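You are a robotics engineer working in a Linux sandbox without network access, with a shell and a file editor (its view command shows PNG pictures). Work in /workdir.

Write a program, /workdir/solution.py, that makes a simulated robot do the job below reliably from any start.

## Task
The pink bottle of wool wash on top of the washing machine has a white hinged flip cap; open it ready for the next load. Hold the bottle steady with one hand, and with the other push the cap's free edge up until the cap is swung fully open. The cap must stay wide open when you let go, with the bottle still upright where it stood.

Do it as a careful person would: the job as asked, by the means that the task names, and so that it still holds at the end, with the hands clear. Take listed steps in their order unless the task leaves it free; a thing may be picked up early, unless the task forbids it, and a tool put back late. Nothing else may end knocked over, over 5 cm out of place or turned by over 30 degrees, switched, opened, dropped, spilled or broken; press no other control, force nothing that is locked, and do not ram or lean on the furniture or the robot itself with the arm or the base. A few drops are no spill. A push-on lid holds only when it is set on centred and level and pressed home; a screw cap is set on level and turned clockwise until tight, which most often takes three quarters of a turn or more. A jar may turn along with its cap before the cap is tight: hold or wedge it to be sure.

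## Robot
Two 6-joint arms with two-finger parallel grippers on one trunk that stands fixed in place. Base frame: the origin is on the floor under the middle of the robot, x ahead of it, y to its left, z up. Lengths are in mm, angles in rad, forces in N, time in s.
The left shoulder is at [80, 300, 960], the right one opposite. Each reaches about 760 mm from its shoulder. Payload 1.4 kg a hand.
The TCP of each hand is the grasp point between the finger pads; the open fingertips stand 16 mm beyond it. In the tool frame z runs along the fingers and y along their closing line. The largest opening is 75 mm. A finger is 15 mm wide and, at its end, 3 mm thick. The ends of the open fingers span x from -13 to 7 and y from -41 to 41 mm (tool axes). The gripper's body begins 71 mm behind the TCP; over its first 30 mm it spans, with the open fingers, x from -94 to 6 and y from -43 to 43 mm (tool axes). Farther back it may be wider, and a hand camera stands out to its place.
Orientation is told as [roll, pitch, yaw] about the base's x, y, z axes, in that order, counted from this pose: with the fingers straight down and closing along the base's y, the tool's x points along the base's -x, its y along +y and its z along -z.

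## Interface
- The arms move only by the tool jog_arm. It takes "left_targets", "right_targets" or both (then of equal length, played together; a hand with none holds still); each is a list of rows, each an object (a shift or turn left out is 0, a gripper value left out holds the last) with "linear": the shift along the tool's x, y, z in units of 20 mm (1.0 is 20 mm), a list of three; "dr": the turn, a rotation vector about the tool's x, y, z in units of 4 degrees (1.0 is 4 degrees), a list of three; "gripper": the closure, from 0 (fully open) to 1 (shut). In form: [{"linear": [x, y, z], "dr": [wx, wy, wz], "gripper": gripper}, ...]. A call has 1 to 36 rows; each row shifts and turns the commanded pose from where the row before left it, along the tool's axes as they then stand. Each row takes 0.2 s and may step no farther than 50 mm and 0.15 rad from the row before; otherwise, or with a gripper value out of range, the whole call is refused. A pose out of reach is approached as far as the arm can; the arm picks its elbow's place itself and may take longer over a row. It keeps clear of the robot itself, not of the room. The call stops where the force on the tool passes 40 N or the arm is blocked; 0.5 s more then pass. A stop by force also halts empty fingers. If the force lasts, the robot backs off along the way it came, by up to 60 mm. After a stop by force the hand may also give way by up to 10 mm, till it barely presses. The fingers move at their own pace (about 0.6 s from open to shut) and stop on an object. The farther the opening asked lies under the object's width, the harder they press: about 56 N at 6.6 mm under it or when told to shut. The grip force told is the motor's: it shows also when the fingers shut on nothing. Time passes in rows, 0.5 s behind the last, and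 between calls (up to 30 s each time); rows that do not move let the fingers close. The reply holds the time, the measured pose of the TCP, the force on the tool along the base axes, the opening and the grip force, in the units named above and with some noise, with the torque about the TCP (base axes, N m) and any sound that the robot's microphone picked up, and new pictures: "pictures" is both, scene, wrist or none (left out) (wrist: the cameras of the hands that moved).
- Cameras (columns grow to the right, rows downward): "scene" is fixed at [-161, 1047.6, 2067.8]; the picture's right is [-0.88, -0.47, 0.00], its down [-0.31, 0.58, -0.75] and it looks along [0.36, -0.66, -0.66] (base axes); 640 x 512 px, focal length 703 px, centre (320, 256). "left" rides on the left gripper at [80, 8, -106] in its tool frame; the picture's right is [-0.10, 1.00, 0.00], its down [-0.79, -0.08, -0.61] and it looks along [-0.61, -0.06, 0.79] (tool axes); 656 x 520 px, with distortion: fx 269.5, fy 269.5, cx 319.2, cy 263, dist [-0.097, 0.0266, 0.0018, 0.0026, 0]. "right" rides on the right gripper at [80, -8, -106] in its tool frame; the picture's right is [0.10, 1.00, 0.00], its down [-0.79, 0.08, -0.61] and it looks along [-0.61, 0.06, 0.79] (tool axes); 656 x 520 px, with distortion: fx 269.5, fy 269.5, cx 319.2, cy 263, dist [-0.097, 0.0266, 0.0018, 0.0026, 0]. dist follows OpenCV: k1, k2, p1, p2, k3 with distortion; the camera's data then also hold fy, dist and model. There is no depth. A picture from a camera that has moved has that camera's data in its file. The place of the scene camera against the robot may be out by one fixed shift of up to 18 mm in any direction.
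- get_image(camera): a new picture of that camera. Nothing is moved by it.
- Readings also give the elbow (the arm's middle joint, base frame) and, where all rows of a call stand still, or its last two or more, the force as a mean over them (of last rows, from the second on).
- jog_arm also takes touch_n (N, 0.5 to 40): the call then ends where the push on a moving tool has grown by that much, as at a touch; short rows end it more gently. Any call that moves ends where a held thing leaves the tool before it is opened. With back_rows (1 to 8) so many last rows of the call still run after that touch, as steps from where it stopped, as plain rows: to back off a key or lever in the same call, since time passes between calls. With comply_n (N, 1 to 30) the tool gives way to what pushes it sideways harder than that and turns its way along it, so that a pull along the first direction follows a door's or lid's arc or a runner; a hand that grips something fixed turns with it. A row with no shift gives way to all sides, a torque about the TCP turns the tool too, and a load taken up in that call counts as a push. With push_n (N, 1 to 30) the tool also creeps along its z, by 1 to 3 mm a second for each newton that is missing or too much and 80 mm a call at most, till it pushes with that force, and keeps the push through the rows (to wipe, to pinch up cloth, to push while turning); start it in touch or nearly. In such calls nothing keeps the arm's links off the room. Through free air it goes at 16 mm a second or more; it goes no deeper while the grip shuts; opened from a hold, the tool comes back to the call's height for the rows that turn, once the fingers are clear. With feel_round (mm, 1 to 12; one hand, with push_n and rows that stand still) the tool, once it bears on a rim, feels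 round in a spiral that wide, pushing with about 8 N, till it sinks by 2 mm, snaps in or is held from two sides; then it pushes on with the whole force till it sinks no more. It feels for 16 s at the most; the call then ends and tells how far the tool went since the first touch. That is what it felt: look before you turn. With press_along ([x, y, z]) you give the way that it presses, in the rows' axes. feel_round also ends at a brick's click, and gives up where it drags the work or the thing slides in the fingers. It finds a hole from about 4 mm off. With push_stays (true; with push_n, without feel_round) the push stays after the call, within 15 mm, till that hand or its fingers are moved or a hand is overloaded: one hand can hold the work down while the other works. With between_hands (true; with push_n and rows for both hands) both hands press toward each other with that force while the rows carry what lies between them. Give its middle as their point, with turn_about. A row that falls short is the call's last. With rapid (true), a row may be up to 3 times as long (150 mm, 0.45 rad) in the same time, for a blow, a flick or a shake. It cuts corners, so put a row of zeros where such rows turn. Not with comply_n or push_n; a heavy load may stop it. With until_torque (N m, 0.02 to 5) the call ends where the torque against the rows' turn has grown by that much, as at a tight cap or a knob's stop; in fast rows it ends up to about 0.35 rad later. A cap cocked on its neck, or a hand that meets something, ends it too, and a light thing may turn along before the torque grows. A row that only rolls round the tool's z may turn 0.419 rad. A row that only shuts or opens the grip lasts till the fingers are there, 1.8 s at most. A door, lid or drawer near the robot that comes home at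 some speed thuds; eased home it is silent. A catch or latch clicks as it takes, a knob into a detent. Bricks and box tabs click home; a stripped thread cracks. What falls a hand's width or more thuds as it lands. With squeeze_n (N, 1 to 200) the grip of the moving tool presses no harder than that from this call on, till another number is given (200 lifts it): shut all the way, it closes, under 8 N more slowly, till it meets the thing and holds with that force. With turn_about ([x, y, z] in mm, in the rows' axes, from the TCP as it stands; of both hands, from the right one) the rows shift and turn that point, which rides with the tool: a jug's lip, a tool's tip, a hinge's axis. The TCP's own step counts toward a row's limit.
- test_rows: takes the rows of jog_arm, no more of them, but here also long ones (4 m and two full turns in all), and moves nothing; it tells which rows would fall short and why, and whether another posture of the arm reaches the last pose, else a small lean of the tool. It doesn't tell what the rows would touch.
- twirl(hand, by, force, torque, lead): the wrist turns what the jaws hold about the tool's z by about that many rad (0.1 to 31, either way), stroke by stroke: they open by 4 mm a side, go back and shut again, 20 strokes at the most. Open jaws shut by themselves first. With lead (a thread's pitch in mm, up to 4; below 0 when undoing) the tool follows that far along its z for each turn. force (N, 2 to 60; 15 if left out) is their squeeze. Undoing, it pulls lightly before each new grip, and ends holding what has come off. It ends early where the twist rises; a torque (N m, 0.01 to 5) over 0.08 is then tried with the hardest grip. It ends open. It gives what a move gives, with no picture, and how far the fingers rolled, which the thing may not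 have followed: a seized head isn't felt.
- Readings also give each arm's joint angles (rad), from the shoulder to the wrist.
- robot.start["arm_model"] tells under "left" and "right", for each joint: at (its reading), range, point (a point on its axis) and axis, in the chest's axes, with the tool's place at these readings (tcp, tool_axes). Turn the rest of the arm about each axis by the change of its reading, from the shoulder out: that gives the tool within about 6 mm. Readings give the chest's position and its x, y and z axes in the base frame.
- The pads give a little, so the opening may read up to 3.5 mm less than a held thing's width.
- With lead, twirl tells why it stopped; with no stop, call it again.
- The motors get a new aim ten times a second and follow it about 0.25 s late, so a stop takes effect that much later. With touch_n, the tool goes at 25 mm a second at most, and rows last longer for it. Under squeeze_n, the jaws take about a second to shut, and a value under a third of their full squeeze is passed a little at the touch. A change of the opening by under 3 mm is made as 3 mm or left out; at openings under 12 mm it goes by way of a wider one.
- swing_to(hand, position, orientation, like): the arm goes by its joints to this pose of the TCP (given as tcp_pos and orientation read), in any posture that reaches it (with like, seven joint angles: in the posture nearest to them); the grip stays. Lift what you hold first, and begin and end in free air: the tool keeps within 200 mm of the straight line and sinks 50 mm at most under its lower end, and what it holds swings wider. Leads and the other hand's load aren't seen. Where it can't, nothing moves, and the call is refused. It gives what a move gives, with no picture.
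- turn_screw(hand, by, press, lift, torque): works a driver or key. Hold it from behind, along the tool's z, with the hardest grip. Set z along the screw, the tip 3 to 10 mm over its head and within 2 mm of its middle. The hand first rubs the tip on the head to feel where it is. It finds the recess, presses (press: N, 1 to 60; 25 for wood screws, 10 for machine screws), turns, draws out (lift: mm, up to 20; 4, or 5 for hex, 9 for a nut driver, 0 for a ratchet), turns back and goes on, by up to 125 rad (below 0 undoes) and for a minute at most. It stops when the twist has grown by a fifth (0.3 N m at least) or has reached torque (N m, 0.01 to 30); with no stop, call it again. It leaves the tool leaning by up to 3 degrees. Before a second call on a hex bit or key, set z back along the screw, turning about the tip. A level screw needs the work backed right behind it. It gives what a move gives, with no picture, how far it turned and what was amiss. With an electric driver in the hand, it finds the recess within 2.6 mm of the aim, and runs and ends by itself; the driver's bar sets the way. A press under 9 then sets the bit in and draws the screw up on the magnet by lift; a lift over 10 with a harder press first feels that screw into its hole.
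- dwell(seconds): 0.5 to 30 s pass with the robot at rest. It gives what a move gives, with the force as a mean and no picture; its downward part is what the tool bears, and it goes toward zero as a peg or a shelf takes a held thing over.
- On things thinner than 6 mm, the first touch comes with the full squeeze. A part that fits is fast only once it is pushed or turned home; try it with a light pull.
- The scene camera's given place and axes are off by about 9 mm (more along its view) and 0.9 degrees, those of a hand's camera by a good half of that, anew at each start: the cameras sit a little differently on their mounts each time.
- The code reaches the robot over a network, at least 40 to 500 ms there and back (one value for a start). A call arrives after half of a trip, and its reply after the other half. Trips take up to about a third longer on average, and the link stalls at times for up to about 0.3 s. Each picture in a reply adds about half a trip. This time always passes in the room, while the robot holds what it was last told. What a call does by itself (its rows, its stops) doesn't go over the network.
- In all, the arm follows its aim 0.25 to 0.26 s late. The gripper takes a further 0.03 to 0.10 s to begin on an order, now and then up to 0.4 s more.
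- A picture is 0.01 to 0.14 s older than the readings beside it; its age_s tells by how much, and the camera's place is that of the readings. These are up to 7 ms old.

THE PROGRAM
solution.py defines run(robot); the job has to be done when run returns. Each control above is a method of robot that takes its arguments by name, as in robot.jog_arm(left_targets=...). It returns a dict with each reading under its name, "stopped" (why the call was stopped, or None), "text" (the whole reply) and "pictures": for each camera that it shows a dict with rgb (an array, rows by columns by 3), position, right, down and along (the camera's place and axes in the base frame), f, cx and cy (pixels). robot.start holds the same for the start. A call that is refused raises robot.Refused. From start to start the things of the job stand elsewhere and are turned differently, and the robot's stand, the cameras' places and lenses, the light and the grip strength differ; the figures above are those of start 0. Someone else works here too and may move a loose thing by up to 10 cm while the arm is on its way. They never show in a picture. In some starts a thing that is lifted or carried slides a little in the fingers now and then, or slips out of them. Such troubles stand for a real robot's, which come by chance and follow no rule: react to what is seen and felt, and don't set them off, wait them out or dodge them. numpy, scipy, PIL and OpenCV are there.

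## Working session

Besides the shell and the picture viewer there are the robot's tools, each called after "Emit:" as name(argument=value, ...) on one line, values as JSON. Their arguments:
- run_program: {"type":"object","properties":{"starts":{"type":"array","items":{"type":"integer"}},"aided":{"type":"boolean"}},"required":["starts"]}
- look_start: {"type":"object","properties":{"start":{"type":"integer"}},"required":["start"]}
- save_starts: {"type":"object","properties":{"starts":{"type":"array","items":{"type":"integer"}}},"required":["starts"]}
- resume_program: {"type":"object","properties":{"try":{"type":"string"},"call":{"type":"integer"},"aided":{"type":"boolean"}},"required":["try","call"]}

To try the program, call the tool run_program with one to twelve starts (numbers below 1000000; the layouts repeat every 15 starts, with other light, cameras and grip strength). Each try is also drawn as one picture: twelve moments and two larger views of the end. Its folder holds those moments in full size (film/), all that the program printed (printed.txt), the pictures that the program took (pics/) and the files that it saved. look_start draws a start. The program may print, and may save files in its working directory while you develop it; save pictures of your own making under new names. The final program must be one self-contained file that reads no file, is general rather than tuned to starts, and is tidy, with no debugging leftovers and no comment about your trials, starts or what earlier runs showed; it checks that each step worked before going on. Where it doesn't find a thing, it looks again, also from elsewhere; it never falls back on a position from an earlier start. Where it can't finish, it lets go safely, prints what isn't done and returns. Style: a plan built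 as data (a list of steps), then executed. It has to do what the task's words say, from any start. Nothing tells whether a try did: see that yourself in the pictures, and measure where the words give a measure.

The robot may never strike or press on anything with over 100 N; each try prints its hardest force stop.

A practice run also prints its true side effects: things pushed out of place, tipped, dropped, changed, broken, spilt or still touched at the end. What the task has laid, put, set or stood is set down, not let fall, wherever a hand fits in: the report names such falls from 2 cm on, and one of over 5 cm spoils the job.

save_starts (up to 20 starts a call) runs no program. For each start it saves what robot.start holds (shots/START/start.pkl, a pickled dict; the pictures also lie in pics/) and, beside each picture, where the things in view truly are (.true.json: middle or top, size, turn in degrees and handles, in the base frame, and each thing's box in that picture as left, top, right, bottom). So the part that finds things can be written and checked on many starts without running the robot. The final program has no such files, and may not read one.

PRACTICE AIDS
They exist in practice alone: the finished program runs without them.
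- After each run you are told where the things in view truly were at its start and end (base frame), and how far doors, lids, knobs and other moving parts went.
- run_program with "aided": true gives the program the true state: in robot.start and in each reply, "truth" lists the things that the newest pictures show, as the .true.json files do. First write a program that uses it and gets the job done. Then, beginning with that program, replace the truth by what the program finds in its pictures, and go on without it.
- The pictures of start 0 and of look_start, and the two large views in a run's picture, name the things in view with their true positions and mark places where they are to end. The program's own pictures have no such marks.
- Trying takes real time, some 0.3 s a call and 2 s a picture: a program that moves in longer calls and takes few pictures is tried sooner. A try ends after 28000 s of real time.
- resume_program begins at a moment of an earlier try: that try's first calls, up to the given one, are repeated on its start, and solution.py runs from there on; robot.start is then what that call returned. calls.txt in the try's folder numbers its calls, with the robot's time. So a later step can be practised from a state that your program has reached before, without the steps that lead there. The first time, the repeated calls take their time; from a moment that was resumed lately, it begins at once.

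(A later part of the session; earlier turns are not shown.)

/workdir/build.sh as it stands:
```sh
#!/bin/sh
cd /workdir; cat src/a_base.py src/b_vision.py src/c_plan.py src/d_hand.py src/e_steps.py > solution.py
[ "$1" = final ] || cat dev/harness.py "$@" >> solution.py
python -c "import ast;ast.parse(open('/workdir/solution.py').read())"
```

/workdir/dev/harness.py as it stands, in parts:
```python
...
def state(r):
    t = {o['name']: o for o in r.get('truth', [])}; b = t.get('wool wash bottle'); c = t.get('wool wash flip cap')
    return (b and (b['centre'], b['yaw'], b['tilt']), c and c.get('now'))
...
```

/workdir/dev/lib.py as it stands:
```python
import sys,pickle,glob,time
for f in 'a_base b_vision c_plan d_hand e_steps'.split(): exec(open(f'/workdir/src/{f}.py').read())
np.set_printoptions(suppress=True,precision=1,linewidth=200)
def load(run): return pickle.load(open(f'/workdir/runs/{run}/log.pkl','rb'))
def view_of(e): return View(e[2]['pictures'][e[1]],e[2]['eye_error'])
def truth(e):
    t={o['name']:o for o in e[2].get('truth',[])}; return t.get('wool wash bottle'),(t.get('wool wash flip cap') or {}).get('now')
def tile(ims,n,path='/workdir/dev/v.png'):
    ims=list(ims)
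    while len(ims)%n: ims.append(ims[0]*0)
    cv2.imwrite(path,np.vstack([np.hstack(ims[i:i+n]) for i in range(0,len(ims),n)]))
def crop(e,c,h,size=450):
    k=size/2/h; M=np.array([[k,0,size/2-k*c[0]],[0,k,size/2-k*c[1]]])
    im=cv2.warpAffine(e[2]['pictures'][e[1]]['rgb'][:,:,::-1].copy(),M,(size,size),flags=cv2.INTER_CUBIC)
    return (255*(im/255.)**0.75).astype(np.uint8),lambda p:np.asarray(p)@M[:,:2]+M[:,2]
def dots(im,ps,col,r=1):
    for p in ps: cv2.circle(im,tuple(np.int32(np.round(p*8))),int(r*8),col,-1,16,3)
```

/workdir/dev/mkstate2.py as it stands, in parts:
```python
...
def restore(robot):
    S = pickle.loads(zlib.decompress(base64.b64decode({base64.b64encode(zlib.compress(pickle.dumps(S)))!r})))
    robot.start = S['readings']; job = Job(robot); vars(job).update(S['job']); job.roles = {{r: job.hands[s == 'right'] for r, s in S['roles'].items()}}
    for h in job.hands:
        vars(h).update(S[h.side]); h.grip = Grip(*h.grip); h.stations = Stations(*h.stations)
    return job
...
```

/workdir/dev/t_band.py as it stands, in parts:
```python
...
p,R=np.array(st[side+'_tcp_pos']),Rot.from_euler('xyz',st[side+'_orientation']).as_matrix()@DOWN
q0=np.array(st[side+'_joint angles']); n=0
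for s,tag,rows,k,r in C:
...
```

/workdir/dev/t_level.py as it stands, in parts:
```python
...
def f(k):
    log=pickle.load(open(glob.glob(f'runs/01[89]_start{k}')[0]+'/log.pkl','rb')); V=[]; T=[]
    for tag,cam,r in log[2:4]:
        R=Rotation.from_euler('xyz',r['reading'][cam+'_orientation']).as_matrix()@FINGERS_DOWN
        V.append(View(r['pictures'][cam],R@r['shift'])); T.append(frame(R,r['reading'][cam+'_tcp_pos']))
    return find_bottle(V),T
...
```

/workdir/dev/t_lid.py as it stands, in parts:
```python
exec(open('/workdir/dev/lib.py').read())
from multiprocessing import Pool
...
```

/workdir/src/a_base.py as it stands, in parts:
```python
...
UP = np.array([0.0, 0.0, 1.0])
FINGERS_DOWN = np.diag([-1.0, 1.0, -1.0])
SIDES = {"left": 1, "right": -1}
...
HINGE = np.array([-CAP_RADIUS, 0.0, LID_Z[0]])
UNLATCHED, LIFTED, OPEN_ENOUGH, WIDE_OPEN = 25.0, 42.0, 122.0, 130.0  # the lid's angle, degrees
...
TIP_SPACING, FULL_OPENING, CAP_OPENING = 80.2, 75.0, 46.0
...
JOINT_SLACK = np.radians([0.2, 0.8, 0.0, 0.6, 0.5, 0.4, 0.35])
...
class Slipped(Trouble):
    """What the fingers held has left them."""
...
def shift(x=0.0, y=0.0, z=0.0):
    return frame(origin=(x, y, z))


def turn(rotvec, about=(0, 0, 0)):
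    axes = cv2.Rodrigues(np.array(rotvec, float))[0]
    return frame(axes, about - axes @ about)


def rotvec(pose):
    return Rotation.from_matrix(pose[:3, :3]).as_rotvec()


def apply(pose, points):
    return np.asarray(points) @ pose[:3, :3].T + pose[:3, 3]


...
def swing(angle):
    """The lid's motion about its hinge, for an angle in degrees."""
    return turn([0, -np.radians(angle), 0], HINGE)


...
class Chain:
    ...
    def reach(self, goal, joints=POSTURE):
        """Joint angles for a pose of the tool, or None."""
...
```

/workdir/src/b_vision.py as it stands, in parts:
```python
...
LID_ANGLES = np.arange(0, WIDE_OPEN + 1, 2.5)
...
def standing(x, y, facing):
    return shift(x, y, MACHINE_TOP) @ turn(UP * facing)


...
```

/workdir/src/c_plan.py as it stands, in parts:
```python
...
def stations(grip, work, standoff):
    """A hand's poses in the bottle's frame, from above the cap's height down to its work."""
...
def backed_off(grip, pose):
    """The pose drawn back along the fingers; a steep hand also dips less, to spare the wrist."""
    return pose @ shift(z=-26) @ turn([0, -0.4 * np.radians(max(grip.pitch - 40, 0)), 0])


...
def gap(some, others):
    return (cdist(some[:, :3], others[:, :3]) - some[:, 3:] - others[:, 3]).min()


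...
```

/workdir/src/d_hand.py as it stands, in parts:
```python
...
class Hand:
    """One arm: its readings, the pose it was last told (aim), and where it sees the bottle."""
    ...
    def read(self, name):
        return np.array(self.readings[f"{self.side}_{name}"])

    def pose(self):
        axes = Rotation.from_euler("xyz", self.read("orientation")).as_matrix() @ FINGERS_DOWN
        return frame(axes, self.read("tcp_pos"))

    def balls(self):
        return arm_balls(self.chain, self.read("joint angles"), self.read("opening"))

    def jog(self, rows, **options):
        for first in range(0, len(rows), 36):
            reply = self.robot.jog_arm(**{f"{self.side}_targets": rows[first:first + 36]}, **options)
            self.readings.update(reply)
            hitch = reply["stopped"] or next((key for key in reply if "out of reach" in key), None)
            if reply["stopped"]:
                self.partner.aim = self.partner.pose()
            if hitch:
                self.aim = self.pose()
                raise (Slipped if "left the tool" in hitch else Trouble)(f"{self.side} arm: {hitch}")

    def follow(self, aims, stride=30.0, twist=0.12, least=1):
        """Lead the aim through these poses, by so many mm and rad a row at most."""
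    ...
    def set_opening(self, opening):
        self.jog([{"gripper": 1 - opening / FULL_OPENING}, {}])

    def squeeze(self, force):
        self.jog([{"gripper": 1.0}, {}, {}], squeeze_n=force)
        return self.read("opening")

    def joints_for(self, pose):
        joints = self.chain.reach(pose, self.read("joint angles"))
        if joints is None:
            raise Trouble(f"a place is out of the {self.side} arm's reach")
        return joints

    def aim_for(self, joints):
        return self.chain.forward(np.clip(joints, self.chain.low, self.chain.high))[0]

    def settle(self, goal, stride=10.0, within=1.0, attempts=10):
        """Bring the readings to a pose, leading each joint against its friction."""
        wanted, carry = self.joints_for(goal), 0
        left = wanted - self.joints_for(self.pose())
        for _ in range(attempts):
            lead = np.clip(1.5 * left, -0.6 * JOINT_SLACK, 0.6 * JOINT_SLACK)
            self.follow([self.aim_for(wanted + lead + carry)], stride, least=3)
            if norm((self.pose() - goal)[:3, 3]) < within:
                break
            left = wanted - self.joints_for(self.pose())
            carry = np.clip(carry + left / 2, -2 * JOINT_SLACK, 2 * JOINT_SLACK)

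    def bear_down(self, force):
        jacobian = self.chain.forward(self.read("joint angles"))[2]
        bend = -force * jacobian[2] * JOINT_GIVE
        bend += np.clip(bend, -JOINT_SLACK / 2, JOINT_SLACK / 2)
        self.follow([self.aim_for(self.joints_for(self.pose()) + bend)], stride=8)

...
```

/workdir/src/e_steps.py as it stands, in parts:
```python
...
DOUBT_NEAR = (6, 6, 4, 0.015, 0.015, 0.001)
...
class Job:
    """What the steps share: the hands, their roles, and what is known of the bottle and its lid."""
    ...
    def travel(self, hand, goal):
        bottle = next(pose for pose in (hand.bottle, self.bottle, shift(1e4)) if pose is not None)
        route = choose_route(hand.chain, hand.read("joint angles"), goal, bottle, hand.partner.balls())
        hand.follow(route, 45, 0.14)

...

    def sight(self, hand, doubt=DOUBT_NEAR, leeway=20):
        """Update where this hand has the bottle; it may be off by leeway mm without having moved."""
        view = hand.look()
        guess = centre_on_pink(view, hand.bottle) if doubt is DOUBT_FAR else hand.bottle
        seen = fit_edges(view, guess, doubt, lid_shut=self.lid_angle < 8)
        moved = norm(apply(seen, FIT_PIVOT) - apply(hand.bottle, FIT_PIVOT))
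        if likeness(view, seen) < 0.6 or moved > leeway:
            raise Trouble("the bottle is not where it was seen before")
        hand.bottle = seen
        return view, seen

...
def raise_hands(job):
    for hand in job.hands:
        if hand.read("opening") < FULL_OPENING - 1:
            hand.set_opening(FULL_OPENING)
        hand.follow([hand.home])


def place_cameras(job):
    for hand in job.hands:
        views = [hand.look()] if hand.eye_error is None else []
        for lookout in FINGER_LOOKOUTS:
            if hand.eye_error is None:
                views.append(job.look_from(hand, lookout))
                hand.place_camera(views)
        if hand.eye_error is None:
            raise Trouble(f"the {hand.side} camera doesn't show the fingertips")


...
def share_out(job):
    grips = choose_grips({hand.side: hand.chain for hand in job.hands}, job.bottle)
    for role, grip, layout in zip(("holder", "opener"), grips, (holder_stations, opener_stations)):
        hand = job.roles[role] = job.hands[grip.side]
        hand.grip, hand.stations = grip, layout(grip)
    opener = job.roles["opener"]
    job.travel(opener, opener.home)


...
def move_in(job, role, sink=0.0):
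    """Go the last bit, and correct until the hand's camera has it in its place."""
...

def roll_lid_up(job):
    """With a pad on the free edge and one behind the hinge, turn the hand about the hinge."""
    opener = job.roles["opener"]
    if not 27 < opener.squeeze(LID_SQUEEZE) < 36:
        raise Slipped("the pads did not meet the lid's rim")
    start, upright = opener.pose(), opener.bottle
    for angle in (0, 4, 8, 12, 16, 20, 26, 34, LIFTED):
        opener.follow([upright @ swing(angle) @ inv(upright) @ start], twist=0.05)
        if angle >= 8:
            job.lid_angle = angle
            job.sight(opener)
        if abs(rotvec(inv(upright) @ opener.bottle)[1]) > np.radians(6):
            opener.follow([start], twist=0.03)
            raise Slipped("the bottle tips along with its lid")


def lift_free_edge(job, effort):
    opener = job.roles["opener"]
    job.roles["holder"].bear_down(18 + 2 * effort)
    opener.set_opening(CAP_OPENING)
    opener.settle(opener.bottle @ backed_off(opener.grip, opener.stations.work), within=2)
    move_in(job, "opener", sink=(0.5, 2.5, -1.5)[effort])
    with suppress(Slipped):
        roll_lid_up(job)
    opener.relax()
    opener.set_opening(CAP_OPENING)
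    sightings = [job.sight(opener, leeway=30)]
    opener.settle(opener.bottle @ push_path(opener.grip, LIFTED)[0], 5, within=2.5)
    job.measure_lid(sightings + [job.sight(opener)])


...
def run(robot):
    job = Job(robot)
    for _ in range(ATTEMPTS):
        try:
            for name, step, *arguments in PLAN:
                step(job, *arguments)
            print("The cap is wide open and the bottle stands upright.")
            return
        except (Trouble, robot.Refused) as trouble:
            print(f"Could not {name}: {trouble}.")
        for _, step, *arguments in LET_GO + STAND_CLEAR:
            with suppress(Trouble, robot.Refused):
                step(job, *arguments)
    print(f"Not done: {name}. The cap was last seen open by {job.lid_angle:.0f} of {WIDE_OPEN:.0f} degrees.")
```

```bash
cd /workdir && python - <<'EOF'
p='src/e_steps.py'; s=open(p).read()
s=s.replace("job.roles[role] = job.hands[grip.side]","job.roles[role] = next(each for each in job.hands if each.side == grip.side)")
open(p,'w').write(s)
EOF
cat > dev/mock.py <<'EOF'
# dry run of the control flow with ideal arms and faked vision; argv: layout[:sight number that fails]
exec(open('/workdir/dev/lib.py').read())
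import io,contextlib,traceback
LAY=[(605,-130,154),(450,-133,67),(454,-35,118),(595,47,-67),(536,-68,72),(500,-103,54),(479,18,102),(491,-84,90),(433,116,-10),(585,-73,154),(614,119,-113),(464,81,-80),(516,133,-162),(591,-23,118),(470,22,112)]
class Mock:
    class Refused(Exception): pass
    def __init__(s,B,fail):
        s.start=pickle.load(open('/workdir/shots/0/start.pkl','rb')); s.r=dict(s.start); s.B=B; s.fail=fail; s.n=0; s.lid=0; s.calls=0; s.worst=99; s.unreach=0
        s.h={d:Hand(None,d,s.r) for d in SIDES}
    def jog_arm(s,**k):
        s.calls+=1
        for d,h in s.h.items():
            rows=k.get(d+'_targets',[]); assert len(rows)<=36
            for row in rows:
                l,w=np.multiply(row.get('linear',[0]*3),20),np.radians(np.multiply(row.get('dr',[0]*3),4)); assert norm(l)<=50 and norm(w)<=.15
                h.aim=h.aim@shift(*l)@turn(w); q=h.chain.reach(h.aim,h.read('joint angles'))
                if q is None: s.unreach+=1; continue
                s.r[d+'_joint angles']=q; s.r[d+'_tcp_pos']=h.aim[:3,3]; s.r[d+'_orientation']=Rotation.from_matrix(h.aim[:3,:3]@FINGERS_DOWN).as_euler('xyz'); p=apply(inv(s.B),h.aim[:3,3])
                if 'gripper' in row:
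                    assert 0<=row['gripper']<=1
                    s.r[d+'_opening']=max(75*(1-row['gripper']),31.3 if p[2]>140 else 55)
                    if s.r[d+'_opening']<32: s.lid=42
                if s.lid and s.r[d+'_opening']<47 and p[0]<-45: s.lid=130
                s.worst=min(s.worst,gap(s.h['left'].balls(),s.h['right'].balls()))
        return dict(s.r,stopped=None)
def fake_look(h): return h.robot
def fake_fit(m,*a,**k): m.n+=1; return m.B
Hand.look=fake_look; Hand.place_camera=lambda h,v:setattr(h,'eye_error',UP*0); fit_edges=fake_fit; centre_on_pink=lambda m,g:g
find_bottle=lambda vs:[v.B for v in vs]; likeness=lambda m,B:0 if m.n in m.fail else 1; lid_scores=lambda m,B:1-abs(LID_ANGLES-m.lid)/130
def f(a):
    l,*fail=a.split(':'); x,y,t=LAY[int(l)] if l.isdigit() else eval(l); m=Mock(standing(x,y,np.radians(t)),list(map(int,fail))); b=io.StringIO()
    with contextlib.redirect_stdout(b):
        try: run(m)
        except Exception: print(traceback.format_exc()[-500:])
    return f"{a} calls {m.calls} sights {m.n} gap {m.worst:.0f} unreach {m.unreach} home {[int(norm((h.aim-h.home)[:3,3])) for h in m.h.values()]} "+b.getvalue().replace('The cap is wide open and the bottle stands upright.','OK').replace('\n',' ').replace(': the bottle is not where it was seen before','')
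from multiprocessing import Pool
for s in Pool().imap(f,sys.argv[1:]): print(s)
EOF
./build.sh; time python dev/mock.py $(seq 0 14) 1:1 1:5 1:8 1:12 1:17 1:20 1:22 4:11 4:17 0:17 10:17
```

```text
0 calls 330 sights 44 gap 26 unreach 0 home [0, 0] Could not put the holding hand round the bottle: the left hand stays 5 mm from its place. Could not put the holding hand round the bottle: the left hand stays 5 mm from its place. Could not put the holding hand round the bottle: the left hand stays 5 mm from its place. Could not put the holding hand round the bottle: the left hand stays 5 mm from its place. Not done: put the holding hand round the bottle. The cap was last seen open by 0 of 130 degrees. 
1 calls 294 sights 44 gap 7 unreach 0 home [0, 0] Could not put the holding hand round the bottle: the left hand stays 8 mm from its place. Could not put the holding hand round the bottle: the left hand stays 8 mm from its place. Could not put the holding hand round the bottle: the left hand stays 8 mm from its place. Could not put the holding hand round the bottle: the left hand stays 8 mm from its place. Not done: put the holding hand round the bottle. The cap was last seen open by 0 of 130 degrees. 
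2 calls 173 sights 29 gap 11 unreach 0 home [0, 0] OK 
3 calls 191 sights 29 gap 5 unreach 0 home [0, 0] OK 
4 calls 178 sights 29 gap 11 unreach 0 home [0, 0] OK 
5 calls 169 sights 29 gap 8 unreach 0 home [0, 0] OK 
6 calls 186 sights 29 gap 8 unreach 0 home [0, 0] OK 
7 calls 167 sights 29 gap 10 unreach 0 home [0, 0] OK 
8 calls 493 sights 64 gap 36 unreach 0 home [0, 0] Could not push the cap's free edge up: the left hand stays 7 mm from its place. Could not push the cap's free edge up: the left hand stays 7 mm from its place. Could not push the cap's free edge up: the left hand stays 7 mm from its place. Could not push the cap's free edge up: the left hand stays 7 mm from its place. Not done: push the cap's free edge up. The cap was last seen open by 0 of 130 degrees. 
9 calls 187 sights 29 gap 20 unreach 0 home [0, 0] OK 
10 calls 318 sights 44 gap 10 unreach 0 home [0, 0] Could not put the holding hand round the bottle: the right hand stays 6 mm from its place. Could not put the holding hand round the bottle: the right hand stays 6 mm from its place. Could not put the holding hand round the bottle: the right hand stays 6 mm from its place. Could not put the holding hand round the bottle: the right hand stays 6 mm from its place. Not done: put the holding hand round the bottle. The cap was last seen open by 0 of 130 degrees. 
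11 calls 169 sights 29 gap 11 unreach 0 home [0, 0] OK 
12 calls 179 sights 29 gap 30 unreach 0 home [0, 0] OK 
13 calls 205 sights 29 gap 11 unreach 0 home [0, 0] OK 
14 calls 173 sights 29 gap 9 unreach 0 home [0, 0] OK 
1:1 calls 229 sights 34 gap 7 unreach 0 home [0, 0] Could not bring the holding hand beside the bottle. Could not put the holding hand round the bottle: the left hand stays 8 mm from its place. Could not put the holding hand round the bottle: the left hand stays 8 mm from its place. Could not put the holding hand round the bottle: the left hand stays 8 mm from its place. Not done: put the holding hand round the bottle. The cap was last seen open by 0 of 130 degrees. 
1:5 calls 248 sights 38 gap 7 unreach 0 home [0, 0] Could not bring the opening hand beside the cap. Could not put the holding hand round the bottle: the left hand stays 8 mm from its place. Could not put the holding hand round the bottle: the left hand stays 8 mm from its place. Could not put the holding hand round the bottle: the left hand stays 8 mm from its place. Not done: put the holding hand round the bottle. The cap was last seen open by 0 of 130 degrees. 
1:8 calls 264 sights 41 gap 7 unreach 0 home [0, 0] Could not put the holding hand round the bottle. Could not put the holding hand round the bottle: the left hand stays 8 mm from its place. Could not put the holding hand round the bottle: the left hand stays 8 mm from its place. Could not put the holding hand round the bottle: the left hand stays 8 mm from its place. Not done: put the holding hand round the bottle. The cap was last seen open by 0 of 130 degrees. 
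1:12 calls 229 sights 34 gap 7 unreach 0 home [0, 0] Could not put the holding hand round the bottle: the left hand stays 8 mm from its place. Could not bring the holding hand beside the bottle. Could not put the holding hand round the bottle: the left hand stays 8 mm from its place. Could not put the holding hand round the bottle: the left hand stays 8 mm from its place. Not done: put the holding hand round the bottle. The cap was last seen open by 0 of 130 degrees. 
1:17 calls 250 sights 39 gap 7 unreach 0 home [0, 0] Could not put the holding hand round the bottle: the left hand stays 8 mm from its place. Could not bring the opening hand beside the cap. Could not put the holding hand round the bottle: the left hand stays 8 mm from its place. Could not put the holding hand round the bottle: the left hand stays 8 mm from its place. Not done: put the holding hand round the bottle. The cap was last seen open by 0 of 130 degrees. 
1:20 calls 274 sights 42 gap 7 unreach 0 home [0, 0] Could not put the holding hand round the bottle: the left hand stays 8 mm from its place. Could not put the holding hand round the bottle. Could not put the holding hand round the bottle: the left hand stays 8 mm from its place. Could not put the holding hand round the bottle: the left hand stays 8 mm from its place. Not done: put the holding hand round the bottle. The cap was last seen open by 0 of 130 degrees. 
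1:22 calls 294 sights 44 gap 7 unreach 0 home [0, 0] Could not put the holding hand round the bottle: the left hand stays 8 mm from its place. Could not put the holding hand round the bottle. Could not put the holding hand round the bottle: the left hand stays 8 mm from its place. Could not put the holding hand round the bottle: the left hand stays 8 mm from its place. Not done: put the holding hand round the bottle. The cap was last seen open by 0 of 130 degrees. 
4:11 calls 248 sights 40 gap 3 unreach 0 home [0, 0] Could not put the holding hand round the bottle. OK 
4:17 calls 214 sights 30 gap 3 unreach 0 home [0, 0] Could not push the cap's free edge up. OK 
0:17 calls 289 sights 39 gap 26 unreach 0 home [0, 0] Could not put the holding hand round the bottle: the left hand stays 5 mm from its place. Could not bring the opening hand beside the cap. Could not put the holding hand round the bottle: the left hand stays 5 mm from its place. Could not put the holding hand round the bottle: the left hand stays 5 mm from its place. Not done: put the holding hand round the bottle. The cap was last seen open by 0 of 130 degrees. 
10:17 calls 277 sights 39 gap 10 unreach 0 home [0, 0] Could not put the holding hand round the bottle: the right hand stays 6 mm from its place. Could not bring the opening hand beside the cap. Could not put the holding hand round the bottle: the right hand stays 6 mm from its place. Could not put the holding hand round the bottle: the right hand stays 6 mm from its place. Not done: put the holding hand round the bottle. The cap was last seen open by 0 of 130 degrees. 
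real	5m8.834s
user	9m53.450s
sys	0m3.946s
```

```bash
cd /workdir && python - <<'EOF'
p='src/d_hand.py'; s=open(p).read()
a=s.index('    def settle('); b=s.index('    def bear_down(')
s=s[:a]+'''    def settle(self, goal, stride=10.0, within=1.0, attempts=10):
        """Bring the readings to a pose. Each joint is led against its friction, less once it overshoots."""
        wanted, carry, boldness = self.joints_for(goal), 0, np.ones(7)
        left = wanted - self.joints_for(self.pose())
        for _ in range(attempts):
            lead = boldness * np.clip(1.5 * left, -0.6 * JOINT_SLACK, 0.6 * JOINT_SLACK)
            self.follow([self.aim_for(wanted + lead + carry)], stride, least=3)
            if norm((self.pose() - goal)[:3, 3]) < within:
                break
            left = wanted - self.joints_for(self.pose())
            boldness[left * lead < 0] *= 0.6
            carry = np.clip(carry + left / 2, -2 * JOINT_SLACK, 2 * JOINT_SLACK)

'''+s[b:]
open(p,'w').write(s)
EOF
./build.sh; python dev/mock.py 1:12:30 1:20 8:22 0:17 10:26 1:28 | cut -c1-200
```

```text
1:12:30 calls 81 sights 22 gap 9 unreach 0 home [0, 0] Could not push the cap's free edge up. OK 
1:20 calls 102 sights 30 gap 9 unreach 0 home [0, 0] Could not push the cap fully open. OK 
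8:22 calls 102 sights 32 gap 36 unreach 0 home [0, 0] Could not see that the cap stays open and the bottle upright. OK 
0:17 calls 126 sights 29 gap 22 unreach 0 home [0, 0] Could not push the cap's free edge up. OK 
10:26 calls 85 sights 23 gap 4 unreach 0 home [0, 0] OK 
1:28 calls 69 sights 23 gap 9 unreach 0 home [0, 0] OK 
```

Emit:
run_program(starts=[1,4,5], aided=true)

```text
start 1: the program ran to its end; ended at 153 s after 104 calls; force stops 0; side effects: none; picture: runs/030_start1/film.png
truly, at the start (base frame, mm): wool wash bottle middle [450.0, -133.0, 927.0], turned 157.0 degrees; wool wash flip cap middle [450.0, -133.0, 1007.0], turned to -0.0 degrees (shut 0.0, open 130.0); detergent tablet middle [480.0, -270.0, 858.0], turned 80.0 degrees; washing machine start button middle [394.0, -295.0, 760.0], slid to -0.0 (shut 0.0, open 2.0); tumble dryer start button middle [374.0, 345.0, 760.0], slid to -0.0 (shut 0.0, open 2.0); washing machine power button middle [394.0, -190.0, 760.0], slid to -0.0 (shut 0.0, open 2.0); detergent tablet middle [560.0, -260.0, 858.0], turned 105.0 degrees; tumble dryer power button middle [374.0, 450.0, 760.0], slid to -0.0 (shut 0.0, open 2.0); washing machine soap drawer middle [477.0, 146.0, 770.0], slid to 0.0 (shut 0.0, open 200.0); laundry token middle [670.0, -270.0, 852.0], turned 120.0 degrees; washing machine program dial middle [386.0, -35.0, 776.0], turned to 0.0 degrees (shut 0.0, open 315.0); tumble dryer program dial middle [366.0, 605.0, 776.0], turned to 0.0 degrees (shut 0.0, open 315.0); token tin lid middle [798.0, -250.0, 888.0], turned to -0.0 degrees (shut 0.0, open 100.0); token tin middle [800.0, -250.0, 867.0], turned -95.0 degrees
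truly, at the end (base frame, mm): wool wash bottle middle [451.0, -132.0, 927.0], turned 155.0 degrees; wool wash flip cap middle [439.0, -158.0, 1015.0], turned to 130.0 degrees (shut 0.0, open 130.0); detergent tablet middle [480.0, -270.0, 858.0], turned 80.0 degrees; washing machine start button middle [394.0, -295.0, 760.0], slid to -0.0 (shut 0.0, open 2.0); washing machine power button middle [394.0, -190.0, 760.0], slid to -0.0 (shut 0.0, open 2.0); tumble dryer start button middle [374.0, 345.0, 760.0], slid to -0.0 (shut 0.0, open 2.0); detergent tablet middle [560.0, -260.0, 858.0], turned 105.0 degrees; washing machine soap drawer middle [477.0, 146.0, 770.0], slid to 0.0 (shut 0.0, open 200.0); washing machine program dial middle [386.0, -35.0, 776.0], turned to 0.0 degrees (shut 0.0, open 315.0); laundry token middle [670.0, -270.0, 852.0], turned 120.0 degrees
truly, parts that move: wool wash flip cap turns from 0 (shut) to 130 (open) degrees: -0 at the start, -0 to 130 on the way, 130 at the end; washing machine start button slides from 0 (shut) to 2 (open) mm: -0 at the start, -0 to -0 on the way, -0 at the end; tumble dryer start button slides from 0 (shut) to 2 (open) mm: -0 at the start, -0 to -0 on the way, -0 at the end; washing machine power button slides from 0 (shut) to 2 (open) mm: -0 at the start, -0 to -0 on the way, -0 at the end; tumble dryer power button slides from 0 (shut) to 2 (open) mm: -0 at the start, -0 to -0 on the way, -0 at the end; washing machine soap drawer slides from 0 (shut) to 200 (open) mm: 0 at the start, 0 to 0 on the way, 0 at the end; washing machine program dial turns from 0 (shut) to 315 (open) degrees: 0 at the start, 0 to 0 on the way, 0 at the end; tumble dryer program dial turns from 0 (shut) to 315 (open) degrees: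 0 at the start, 0 to 0 on the way, 0 at the end
The cap is wide open and the bottle stands upright.

start 4: the program ran to its end; ended at 180 s after 112 calls; force stops 0; side effects: none; picture: runs/030_start4/film.png
truly, at the start (base frame, mm): wool wash bottle middle [536.0, -68.0, 927.0], turned 162.0 degrees; wool wash flip cap middle [536.0, -68.0, 1007.0], turned to -0.0 degrees (shut 0.0, open 130.0); detergent tablet middle [480.0, -270.0, 858.0], turned 80.0 degrees; washing machine start button middle [394.0, -295.0, 760.0], slid to -0.0 (shut 0.0, open 2.0); tumble dryer start button middle [374.0, 345.0, 760.0], slid to -0.0 (shut 0.0, open 2.0); washing machine power button middle [394.0, -190.0, 760.0], slid to -0.0 (shut 0.0, open 2.0); detergent tablet middle [560.0, -260.0, 858.0], turned 105.0 degrees; tumble dryer power button middle [374.0, 450.0, 760.0], slid to -0.0 (shut 0.0, open 2.0); washing machine soap drawer middle [477.0, 146.0, 770.0], slid to 0.0 (shut 0.0, open 200.0); laundry token middle [670.0, -270.0, 852.0], turned 120.0 degrees; washing machine program dial middle [386.0, -35.0, 776.0], turned to 0.0 degrees (shut 0.0, open 315.0); tumble dryer program dial middle [366.0, 605.0, 776.0], turned to 0.0 degrees (shut 0.0, open 315.0); token tin lid middle [798.0, -250.0, 888.0], turned to -0.0 degrees (shut 0.0, open 100.0); token tin middle [800.0, -250.0, 867.0], turned -95.0 degrees; laundry basket middle [630.0, 600.0, 985.0], turned -90.0 degrees
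truly, at the end (base frame, mm): wool wash bottle middle [543.0, -67.0, 927.0], turned 163.0 degrees; wool wash flip cap middle [535.0, -94.0, 1015.0], turned to 130.0 degrees (shut 0.0, open 130.0); detergent tablet middle [480.0, -270.0, 858.0], turned 80.0 degrees; washing machine start button middle [394.0, -295.0, 760.0], slid to -0.0 (shut 0.0, open 2.0); washing machine power button middle [394.0, -190.0, 760.0], slid to -0.0 (shut 0.0, open 2.0); detergent tablet middle [560.0, -260.0, 858.0], turned 105.0 degrees; washing machine soap drawer middle [477.0, 146.0, 770.0], slid to 0.0 (shut 0.0, open 200.0); washing machine program dial middle [386.0, -35.0, 776.0], turned to 0.0 degrees (shut 0.0, open 315.0); laundry token middle [670.0, -270.0, 852.0], turned 120.0 degrees
truly, parts that move: wool wash flip cap turns from 0 (shut) to 130 (open) degrees: -0 at the start, -0 to 130 on the way, 130 at the end; washing machine start button slides from 0 (shut) to 2 (open) mm: -0 at the start, -0 to -0 on the way, -0 at the end; tumble dryer start button slides from 0 (shut) to 2 (open) mm: -0 at the start, -0 to -0 on the way, -0 at the end; washing machine power button slides from 0 (shut) to 2 (open) mm: -0 at the start, -0 to -0 on the way, -0 at the end; tumble dryer power button slides from 0 (shut) to 2 (open) mm: -0 at the start, -0 to -0 on the way, -0 at the end; washing machine soap drawer slides from 0 (shut) to 200 (open) mm: 0 at the start, 0 to 0 on the way, 0 at the end; washing machine program dial turns from 0 (shut) to 315 (open) degrees: 0 at the start, 0 to 0 on the way, 0 at the end; tumble dryer program dial turns from 0 (shut) to 315 (open) degrees: 0 at the start, 0 to 0 on the way, 0 at the end
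The cap is wide open and the bottle stands upright.

start 5: the program ran to its end; ended at 264 s after 188 calls; force stops 0; side effects: none; picture: runs/030_start5/film.png
truly, at the start (base frame, mm): wool wash bottle middle [500.0, -103.0, 927.0], turned 144.0 degrees; wool wash flip cap middle [500.0, -103.0, 1007.0], turned to -0.0 degrees (shut 0.0, open 130.0); washing machine start button middle [444.0, -295.0, 760.0], slid to -0.0 (shut 0.0, open 2.0); tumble dryer start button middle [424.0, 345.0, 760.0], slid to -0.0 (shut 0.0, open 2.0); detergent tablet middle [530.0, -270.0, 858.0], turned 80.0 degrees; washing machine power button middle [444.0, -190.0, 760.0], slid to -0.0 (shut 0.0, open 2.0); tumble dryer power button middle [424.0, 450.0, 760.0], slid to -0.0 (shut 0.0, open 2.0); detergent tablet middle [610.0, -260.0, 858.0], turned 105.0 degrees; washing machine soap drawer middle [527.0, 146.0, 770.0], slid to 0.0 (shut 0.0, open 200.0); washing machine program dial middle [436.0, -35.0, 776.0], turned to 0.0 degrees (shut 0.0, open 315.0); tumble dryer program dial middle [416.0, 605.0, 776.0], turned to 0.0 degrees (shut 0.0, open 315.0); laundry token middle [720.0, -270.0, 852.0], turned 120.0 degrees; laundry basket middle [680.0, 600.0, 985.0], turned -90.0 degrees
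truly, at the end (base frame, mm): wool wash bottle middle [501.0, -101.0, 927.0], turned 141.0 degrees; wool wash flip cap middle [483.0, -123.0, 1015.0], turned to 130.0 degrees (shut 0.0, open 130.0); detergent tablet middle [530.0, -270.0, 858.0], turned 80.0 degrees; washing machine start button middle [444.0, -295.0, 760.0], slid to -0.0 (shut 0.0, open 2.0); tumble dryer start button middle [424.0, 345.0, 760.0], slid to -0.0 (shut 0.0, open 2.0); washing machine power button middle [444.0, -190.0, 760.0], slid to -0.0 (shut 0.0, open 2.0); washing machine program dial middle [436.0, -35.0, 776.0], turned to 0.0 degrees (shut 0.0, open 315.0); detergent tablet middle [610.0, -260.0, 858.0], turned 105.0 degrees; washing machine soap drawer middle [527.0, 146.0, 770.0], slid to 0.0 (shut 0.0, open 200.0)
truly, parts that move: wool wash flip cap turns from 0 (shut) to 130 (open) degrees: -0 at the start, -0 to 130 on the way, 130 at the end; washing machine start button slides from 0 (shut) to 2 (open) mm: -0 at the start, -0 to -0 on the way, -0 at the end; tumble dryer start button slides from 0 (shut) to 2 (open) mm: -0 at the start, -0 to -0 on the way, -0 at the end; washing machine power button slides from 0 (shut) to 2 (open) mm: -0 at the start, -0 to -0 on the way, -0 at the end; tumble dryer power button slides from 0 (shut) to 2 (open) mm: -0 at the start, -0 to -0 on the way, -0 at the end; washing machine soap drawer slides from 0 (shut) to 200 (open) mm: 0 at the start, 0 to 0 on the way, 0 at the end; washing machine program dial turns from 0 (shut) to 315 (open) degrees: 0 at the start, 0 to 0 on the way, 0 at the end; tumble dryer program dial turns from 0 (shut) to 315 (open) degrees: 0 at the start, 0 to 0 on the way, 0 at the end
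The cap is wide open and the bottle stands upright.
```

```bash
cd /workdir && cat > dev/sum.py <<'EOF'
# one-paragraph summary per run: lid/tilt sequence and events
import sys,re,glob
for run in sorted(sum((glob.glob('runs/'+a) for a in sys.argv[1:]),[]),key=lambda r:(r[:9],int(r.split('start')[1]))):
    out=[run[5:]]; last=None; first=None
    for l in open(run+'/trace.txt'):
        l=re.sub(r'\s+',' ',l).strip().replace('[ ','[')
        m=re.match(r'look \d+ \w+ c\d+ \(\[(.*?), (.*?), .*?\], (.*?), (.*?)\) (.*)',l)
        if m:
            x,y,w,t=map(float,m.groups()[:4]); first=first or (x,y,w); k=f"{x-first[0]:.0f},{y-first[1]:.0f},y{(w-first[2]+180)%360-180:.0f},t{t:.0f},L{m[5].replace('-0.0','0').replace('.0','')}"
            if k!=last: out.append(k)
            last=k
        elif l.startswith('sight'):
            d=[float(v) for v in re.search(r' d \[(.*?)\]',l)[1].split()]; n=sum(v*v for v in d)**.5; like=float(re.search(r'like (\S+)',l)[1])
            if n>8 or like<.85: out.append(f'<s{l.split()[1]} {l.split()[3]} d{n:.0f} {like}>')
        elif l.startswith(('squeeze','LID','TROUBLE')): out.append('['+l.replace('squeeze ','sq ')[:90]+']')
        elif l.startswith('let go of the bottle'): out.append('[letgo]')
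        elif l.startswith('['): out.append(l[l.index('[('):].replace("'",'').replace(' ',''))
    print(' '.join(out))
EOF
python dev/sum.py '030*'
```

```text
030_start1 0,0,y0,t0,L0 [(left,10,7),(right,130,65)] <s6 above d22 0.93> [LID 0.0] [sq left 58.3 51.9] [sq right 31.0 52.1] -1,-3,y0,t2,L0.2 -1,-5,y0,t4,L0.4 -2,-7,y0,t5,L0.7 -2,-6,y0,t5,L6.7 -2,-6,y0,t5,L13.1 2,-1,y-1,t1,L39.3 2,-1,y-1,t1,L48.5 2,-1,y-1,t0,L48.6 [LID 45.0] 2,-1,y-2,t0,L130 [LID 130.0] [letgo] 1,1,y-2,t0,L130 <s29 above d9 0.95> [LID 130.0]
030_start4 0,0,y0,t0,L0 [(left,10,7),(right,130,53)] <s6 above d9 0.95> <s7 before d13 0.95> <s9 above d9 0.96> [LID 5.0] [sq left 57.8 50.9] 3,-1,y0,t0,L0 [sq right 31.2 50.5] 3,-2,y0,t1,L0.2 2,-5,y0,t3,L0.2 2,-6,y0,t3,L0.4 2,-6,y0,t3,L6.8 3,-5,y0,t3,L14 8,0,y0,t0,L38.7 8,0,y1,t0,L47.7 8,0,y1,t0,L47.6 8,0,y0,t0,L47.6 [LID 47.5] 8,0,y0,t0,L130 [LID 130.0] [letgo] 7,1,y1,t0,L130 <s29 above d21 0.94> [LID 130.0]
030_start5 0,0,y0,t0,L0 [(left,20,7),(right,130,53)] [LID 5.0] [sq left 57.3 51.2] -1,1,y-1,t0,L0 [sq right 31.0 50.8] -2,-2,y-1,t2,L0.2 -3,-4,y-1,t4,L0.2 -3,-6,y-1,t6,L0.3 -3,-6,y-1,t8,L0.3 1,2,y-1,t1,L0 <s23 work d14 0.97> [LID 5.0] 2,3,y-1,t0,L0 [sq right 31.0 51.1] 0,-1,y-2,t4,L0.1 -1,-4,y-2,t5,L0.2 -2,-6,y-2,t7,L0.2 2,1,y-2,t1,L0 <s31 work d13 0.97> [LID 5.0] 3,2,y-2,t0,L0 [sq right 31.0 50.7] 2,0,y-2,t2,L0.2 1,-2,y-3,t4,L0.2 0,-4,y-3,t5,L0.3 0,-5,y-3,t6,L0.4 0,-4,y-2,t6,L9 1,-4,y-2,t5,L18.7 3,0,y-2,t2,L43.9 3,1,y-2,t1,L44 [LID 47.5] 3,1,y-3,t1,L130 [LID 127.5] [letgo] 1,2,y-3,t0,L130 <s47 above d10 0.96> [LID 130.0]
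```

```bash
cd /workdir && python - <<'EOF'
p='src/e_steps.py'; s=open(p).read()
a=s.index('def roll_lid_up('); b=s.index('def lift_free_edge(')
s=s[:a]+'''def roll_lid_up(job):
    """With a pad on the free edge and one behind the hinge, turn the hand about the hinge.

    The catch tips the bottle along with its lid, so the hand pulls against that as it goes.
    """
    opener = job.roles["opener"]
    if not 27 < opener.squeeze(LID_SQUEEZE) < 36:
        raise Slipped("the pads did not meet the lid's rim")
    upright, start = opener.bottle, inv(opener.bottle) @ opener.pose()
    angle = pull = 0.0
    for _ in range(24):
        opener.follow([upright @ shift(x=pull) @ swing(angle) @ start], stride=3, twist=0.05)
        job.sight(opener, lid_shut=False)
        lean = np.degrees(rotvec(inv(upright) @ opener.bottle)[1])
        if abs(lean) > 7:
            break
        if angle >= LIFTED:
            return
        pull = np.clip(pull - 2.5 * (lean - np.clip(lean, -0.5, 0.5)), 0, 30)
        if abs(lean) < 2:
            angle = min(angle + (3 if angle < 24 else 6), LIFTED)
    opener.follow([upright @ start], stride=3, twist=0.03)
    raise Slipped("the bottle tips along with its lid")


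'''+s[b:]
s=s.replace("def sight(self, hand, doubt=DOUBT_NEAR, leeway=20):","def sight(self, hand, doubt=DOUBT_NEAR, leeway=20, lid_shut=True):").replace("lid_shut=self.lid_angle < 8)","lid_shut and self.lid_angle < 10)")
open(p,'w').write(s)
EOF
python dev/mkstate2.py 030_start5 8; cat > dev/e17.py <<'EOF'
def _run(robot):
    job = restore(robot); H, O = job.roles['holder'], job.roles['opener']
    H.bear_down(DOWN); O.set_opening(CAP_OPENING); O.settle(O.bottle @ backed_off(O.grip, O.stations.work), within=2); move_in(job, 'opener', SINK)
    B, p0, f = O.bottle, O.pose(), Job.sight; A = B[:3, :3]; h0 = H.pose(); c = apply(inv(p0) @ B, HINGE)
    def g(*a, **k):
        r = f(*a, **k); ang = lambda P: -(np.degrees(rotvec(P @ inv(p0))) @ A)[1]; (_, _, tilt), lid = state(robot.log[-1][2])
        print('a%.0f r%.0f pull%.0f lean%.1f t%d L%.1f T%.2f o%.1f' % (ang(O.aim), ang(O.pose()), apply(inv(B) @ O.aim, c)[0] + 16, np.degrees(rotvec(inv(B) @ O.bottle)[1]), tilt, lid, (O.read('wrist_torque') @ A)[1], O.read('opening')), np.int32(O.read('ft_force') @ A), np.int32((H.pose() - h0)[:3, 3] @ A)); return r
    Job.sight = g
    with suppress(Trouble): roll_lid_up(job)
DOWN, SINK, LID_SQUEEZE = 18, 0.5, 60
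EOF
./build.sh dev/st.py dev/e17.py
```

```text
resume at call 56 next step: push the cap's free edge up
```

Emit:
resume_program(try="030_start5", call=56, aided=true)

```text
start 5: the program ran to its end; ended at 153 s after 63 calls; force stops 0; side effects: wool wash is still touched; wool wash cap is still touched; picture: runs/031_start5/film.png
truly, at the start (base frame, mm): wool wash bottle middle [500.0, -103.0, 927.0], turned 144.0 degrees; wool wash flip cap middle [500.0, -103.0, 1007.0], turned to -0.0 degrees (shut 0.0, open 130.0); washing machine start button middle [444.0, -295.0, 760.0], slid to -0.0 (shut 0.0, open 2.0); tumble dryer start button middle [424.0, 345.0, 760.0], slid to -0.0 (shut 0.0, open 2.0); detergent tablet middle [530.0, -270.0, 858.0], turned 80.0 degrees; washing machine power button middle [444.0, -190.0, 760.0], slid to -0.0 (shut 0.0, open 2.0); tumble dryer power button middle [424.0, 450.0, 760.0], slid to -0.0 (shut 0.0, open 2.0); detergent tablet middle [610.0, -260.0, 858.0], turned 105.0 degrees; washing machine soap drawer middle [527.0, 146.0, 770.0], slid to 0.0 (shut 0.0, open 200.0); washing machine program dial middle [436.0, -35.0, 776.0], turned to 0.0 degrees (shut 0.0, open 315.0); tumble dryer program dial middle [416.0, 605.0, 776.0], turned to 0.0 degrees (shut 0.0, open 315.0); laundry token middle [720.0, -270.0, 852.0], turned 120.0 degrees; laundry basket middle [680.0, 600.0, 985.0], turned -90.0 degrees
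truly, at the end (base frame, mm): wool wash bottle middle [501.0, -102.0, 927.0], turned 143.0 degrees; wool wash flip cap middle [502.0, -102.0, 1007.0], turned to -0.0 degrees (shut 0.0, open 130.0); washing machine program dial middle [436.0, -35.0, 776.0], turned to 0.0 degrees (shut 0.0, open 315.0); detergent tablet middle [530.0, -270.0, 858.0], turned 80.0 degrees; detergent tablet middle [610.0, -260.0, 858.0], turned 105.0 degrees; laundry token middle [720.0, -270.0, 852.0], turned 120.0 degrees; washing machine soap drawer middle [527.0, 146.0, 770.0], slid to 0.0 (shut 0.0, open 200.0); token tin lid middle [848.0, -250.0, 888.0], turned to -0.0 degrees (shut 0.0, open 100.0); token tin middle [850.0, -250.0, 867.0], turned -95.0 degrees
truly, parts that move: wool wash flip cap turns from 0 (shut) to 130 (open) degrees: -0 at the start, -0 to 1.6 on the way, -0 at the end; washing machine start button slides from 0 (shut) to 2 (open) mm: -0 at the start, -0 to -0 on the way, -0 at the end; tumble dryer start button slides from 0 (shut) to 2 (open) mm: -0 at the start, -0 to -0 on the way, -0 at the end; washing machine power button slides from 0 (shut) to 2 (open) mm: -0 at the start, -0 to -0 on the way, -0 at the end; tumble dryer power button slides from 0 (shut) to 2 (open) mm: -0 at the start, -0 to -0 on the way, -0 at the end; washing machine soap drawer slides from 0 (shut) to 200 (open) mm: 0 at the start, 0 to 0 on the way, 0 at the end; washing machine program dial turns from 0 (shut) to 315 (open) degrees: 0 at the start, 0 to 0 on the way, 0 at the end; tumble dryer program dial turns from 0 (shut) to 315 (open) degrees: 0 at the start, 0 to 0 on the way, 0 at the end
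a0 r0 pull1 lean0.0 t0 L0.0 T0.00 o31.0 [2 0 0] [0 0 0]
a3 r2 pull1 lean-0.5 t0 L0.1 T0.30 o31.0 [6 0 4] [0 0 0]
a6 r4 pull1 lean-1.3 t1 L0.1 T0.42 o31.0 [ 6 -1  5] [0 0 0]
a9 r6 pull3 lean-1.8 t2 L0.2 T0.56 o31.0 [5 1 5] [-1 -1  0]
a12 r8 pull6 lean-2.2 t3 L0.2 T0.63 o31.0 [2 0 5] [-2 -1  0]
a12 r8 pull10 lean-2.1 t3 L0.2 T0.54 o31.0 [-4  2  0] [-2 -1  0]
a12 r8 pull14 lean-2.0 t3 L0.2 T0.44 o31.0 [-5  4  0] [-2 -1  0]
a12 r7 pull18 lean-1.9 t3 L0.1 T0.52 o31.0 [-6  3  0] [-1 -1  0]
a15 r9 pull21 lean-2.0 t3 L0.3 T0.82 o31.4 [0 1 6] [-1 -1  0]
a15 r9 pull25 lean-1.8 t3 L0.3 T0.78 o31.4 [-7  3  1] [-1 -1  0]
a18 r10 pull29 lean-2.4 t3 L0.4 T0.95 o31.4 [-5  3  4] [-1 -2  0]
a18 r10 pull31 lean-2.3 t3 L0.3 T1.00 o31.4 [-2  3  6] [-1 -2  0]
a18 r10 pull31 lean-2.1 t3 L0.3 T0.94 o31.4 [-2  3  6] [-1 -2  0]
a18 r10 pull31 lean-2.4 t3 L0.3 T0.92 o31.4 [-2  2  6] [-1 -2  0]
a18 r10 pull31 lean-2.3 t3 L0.3 T0.98 o31.4 [-2  2  4] [-1 -2  0]
a18 r10 pull31 lean-2.0 t3 L0.3 T0.93 o31.4 [-3  2  5] [-1 -2  0]
a21 r13 pull31 lean-2.2 t3 L1.6 T1.10 o31.4 [0 2 8] [ 0 -2  1]
a21 r13 pull31 lean-2.3 t3 L1.6 T1.00 o31.4 [-1  2  6] [ 0 -2  1]
a21 r13 pull31 lean-2.2 t3 L1.6 T1.02 o31.4 [-2  3  6] [ 0 -2  1]
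a21 r13 pull31 lean-2.4 t3 L1.6 T1.00 o31.4 [-2  3  7] [ 0 -2  1]
a21 r13 pull31 lean-2.5 t3 L1.6 T1.01 o31.4 [-2  3  6] [ 0 -2  1]
a21 r13 pull31 lean-2.3 t3 L1.6 T1.05 o31.4 [-2  3  6] [ 0 -2  1]
a21 r13 pull31 lean-2.4 t3 L1.6 T1.01 o31.4 [-1  2  5] [ 0 -2  1]
a21 r13 pull31 lean-2.6 t3 L1.6 T1.01 o31.4 [-1  3  5] [ 0 -2  1]
```

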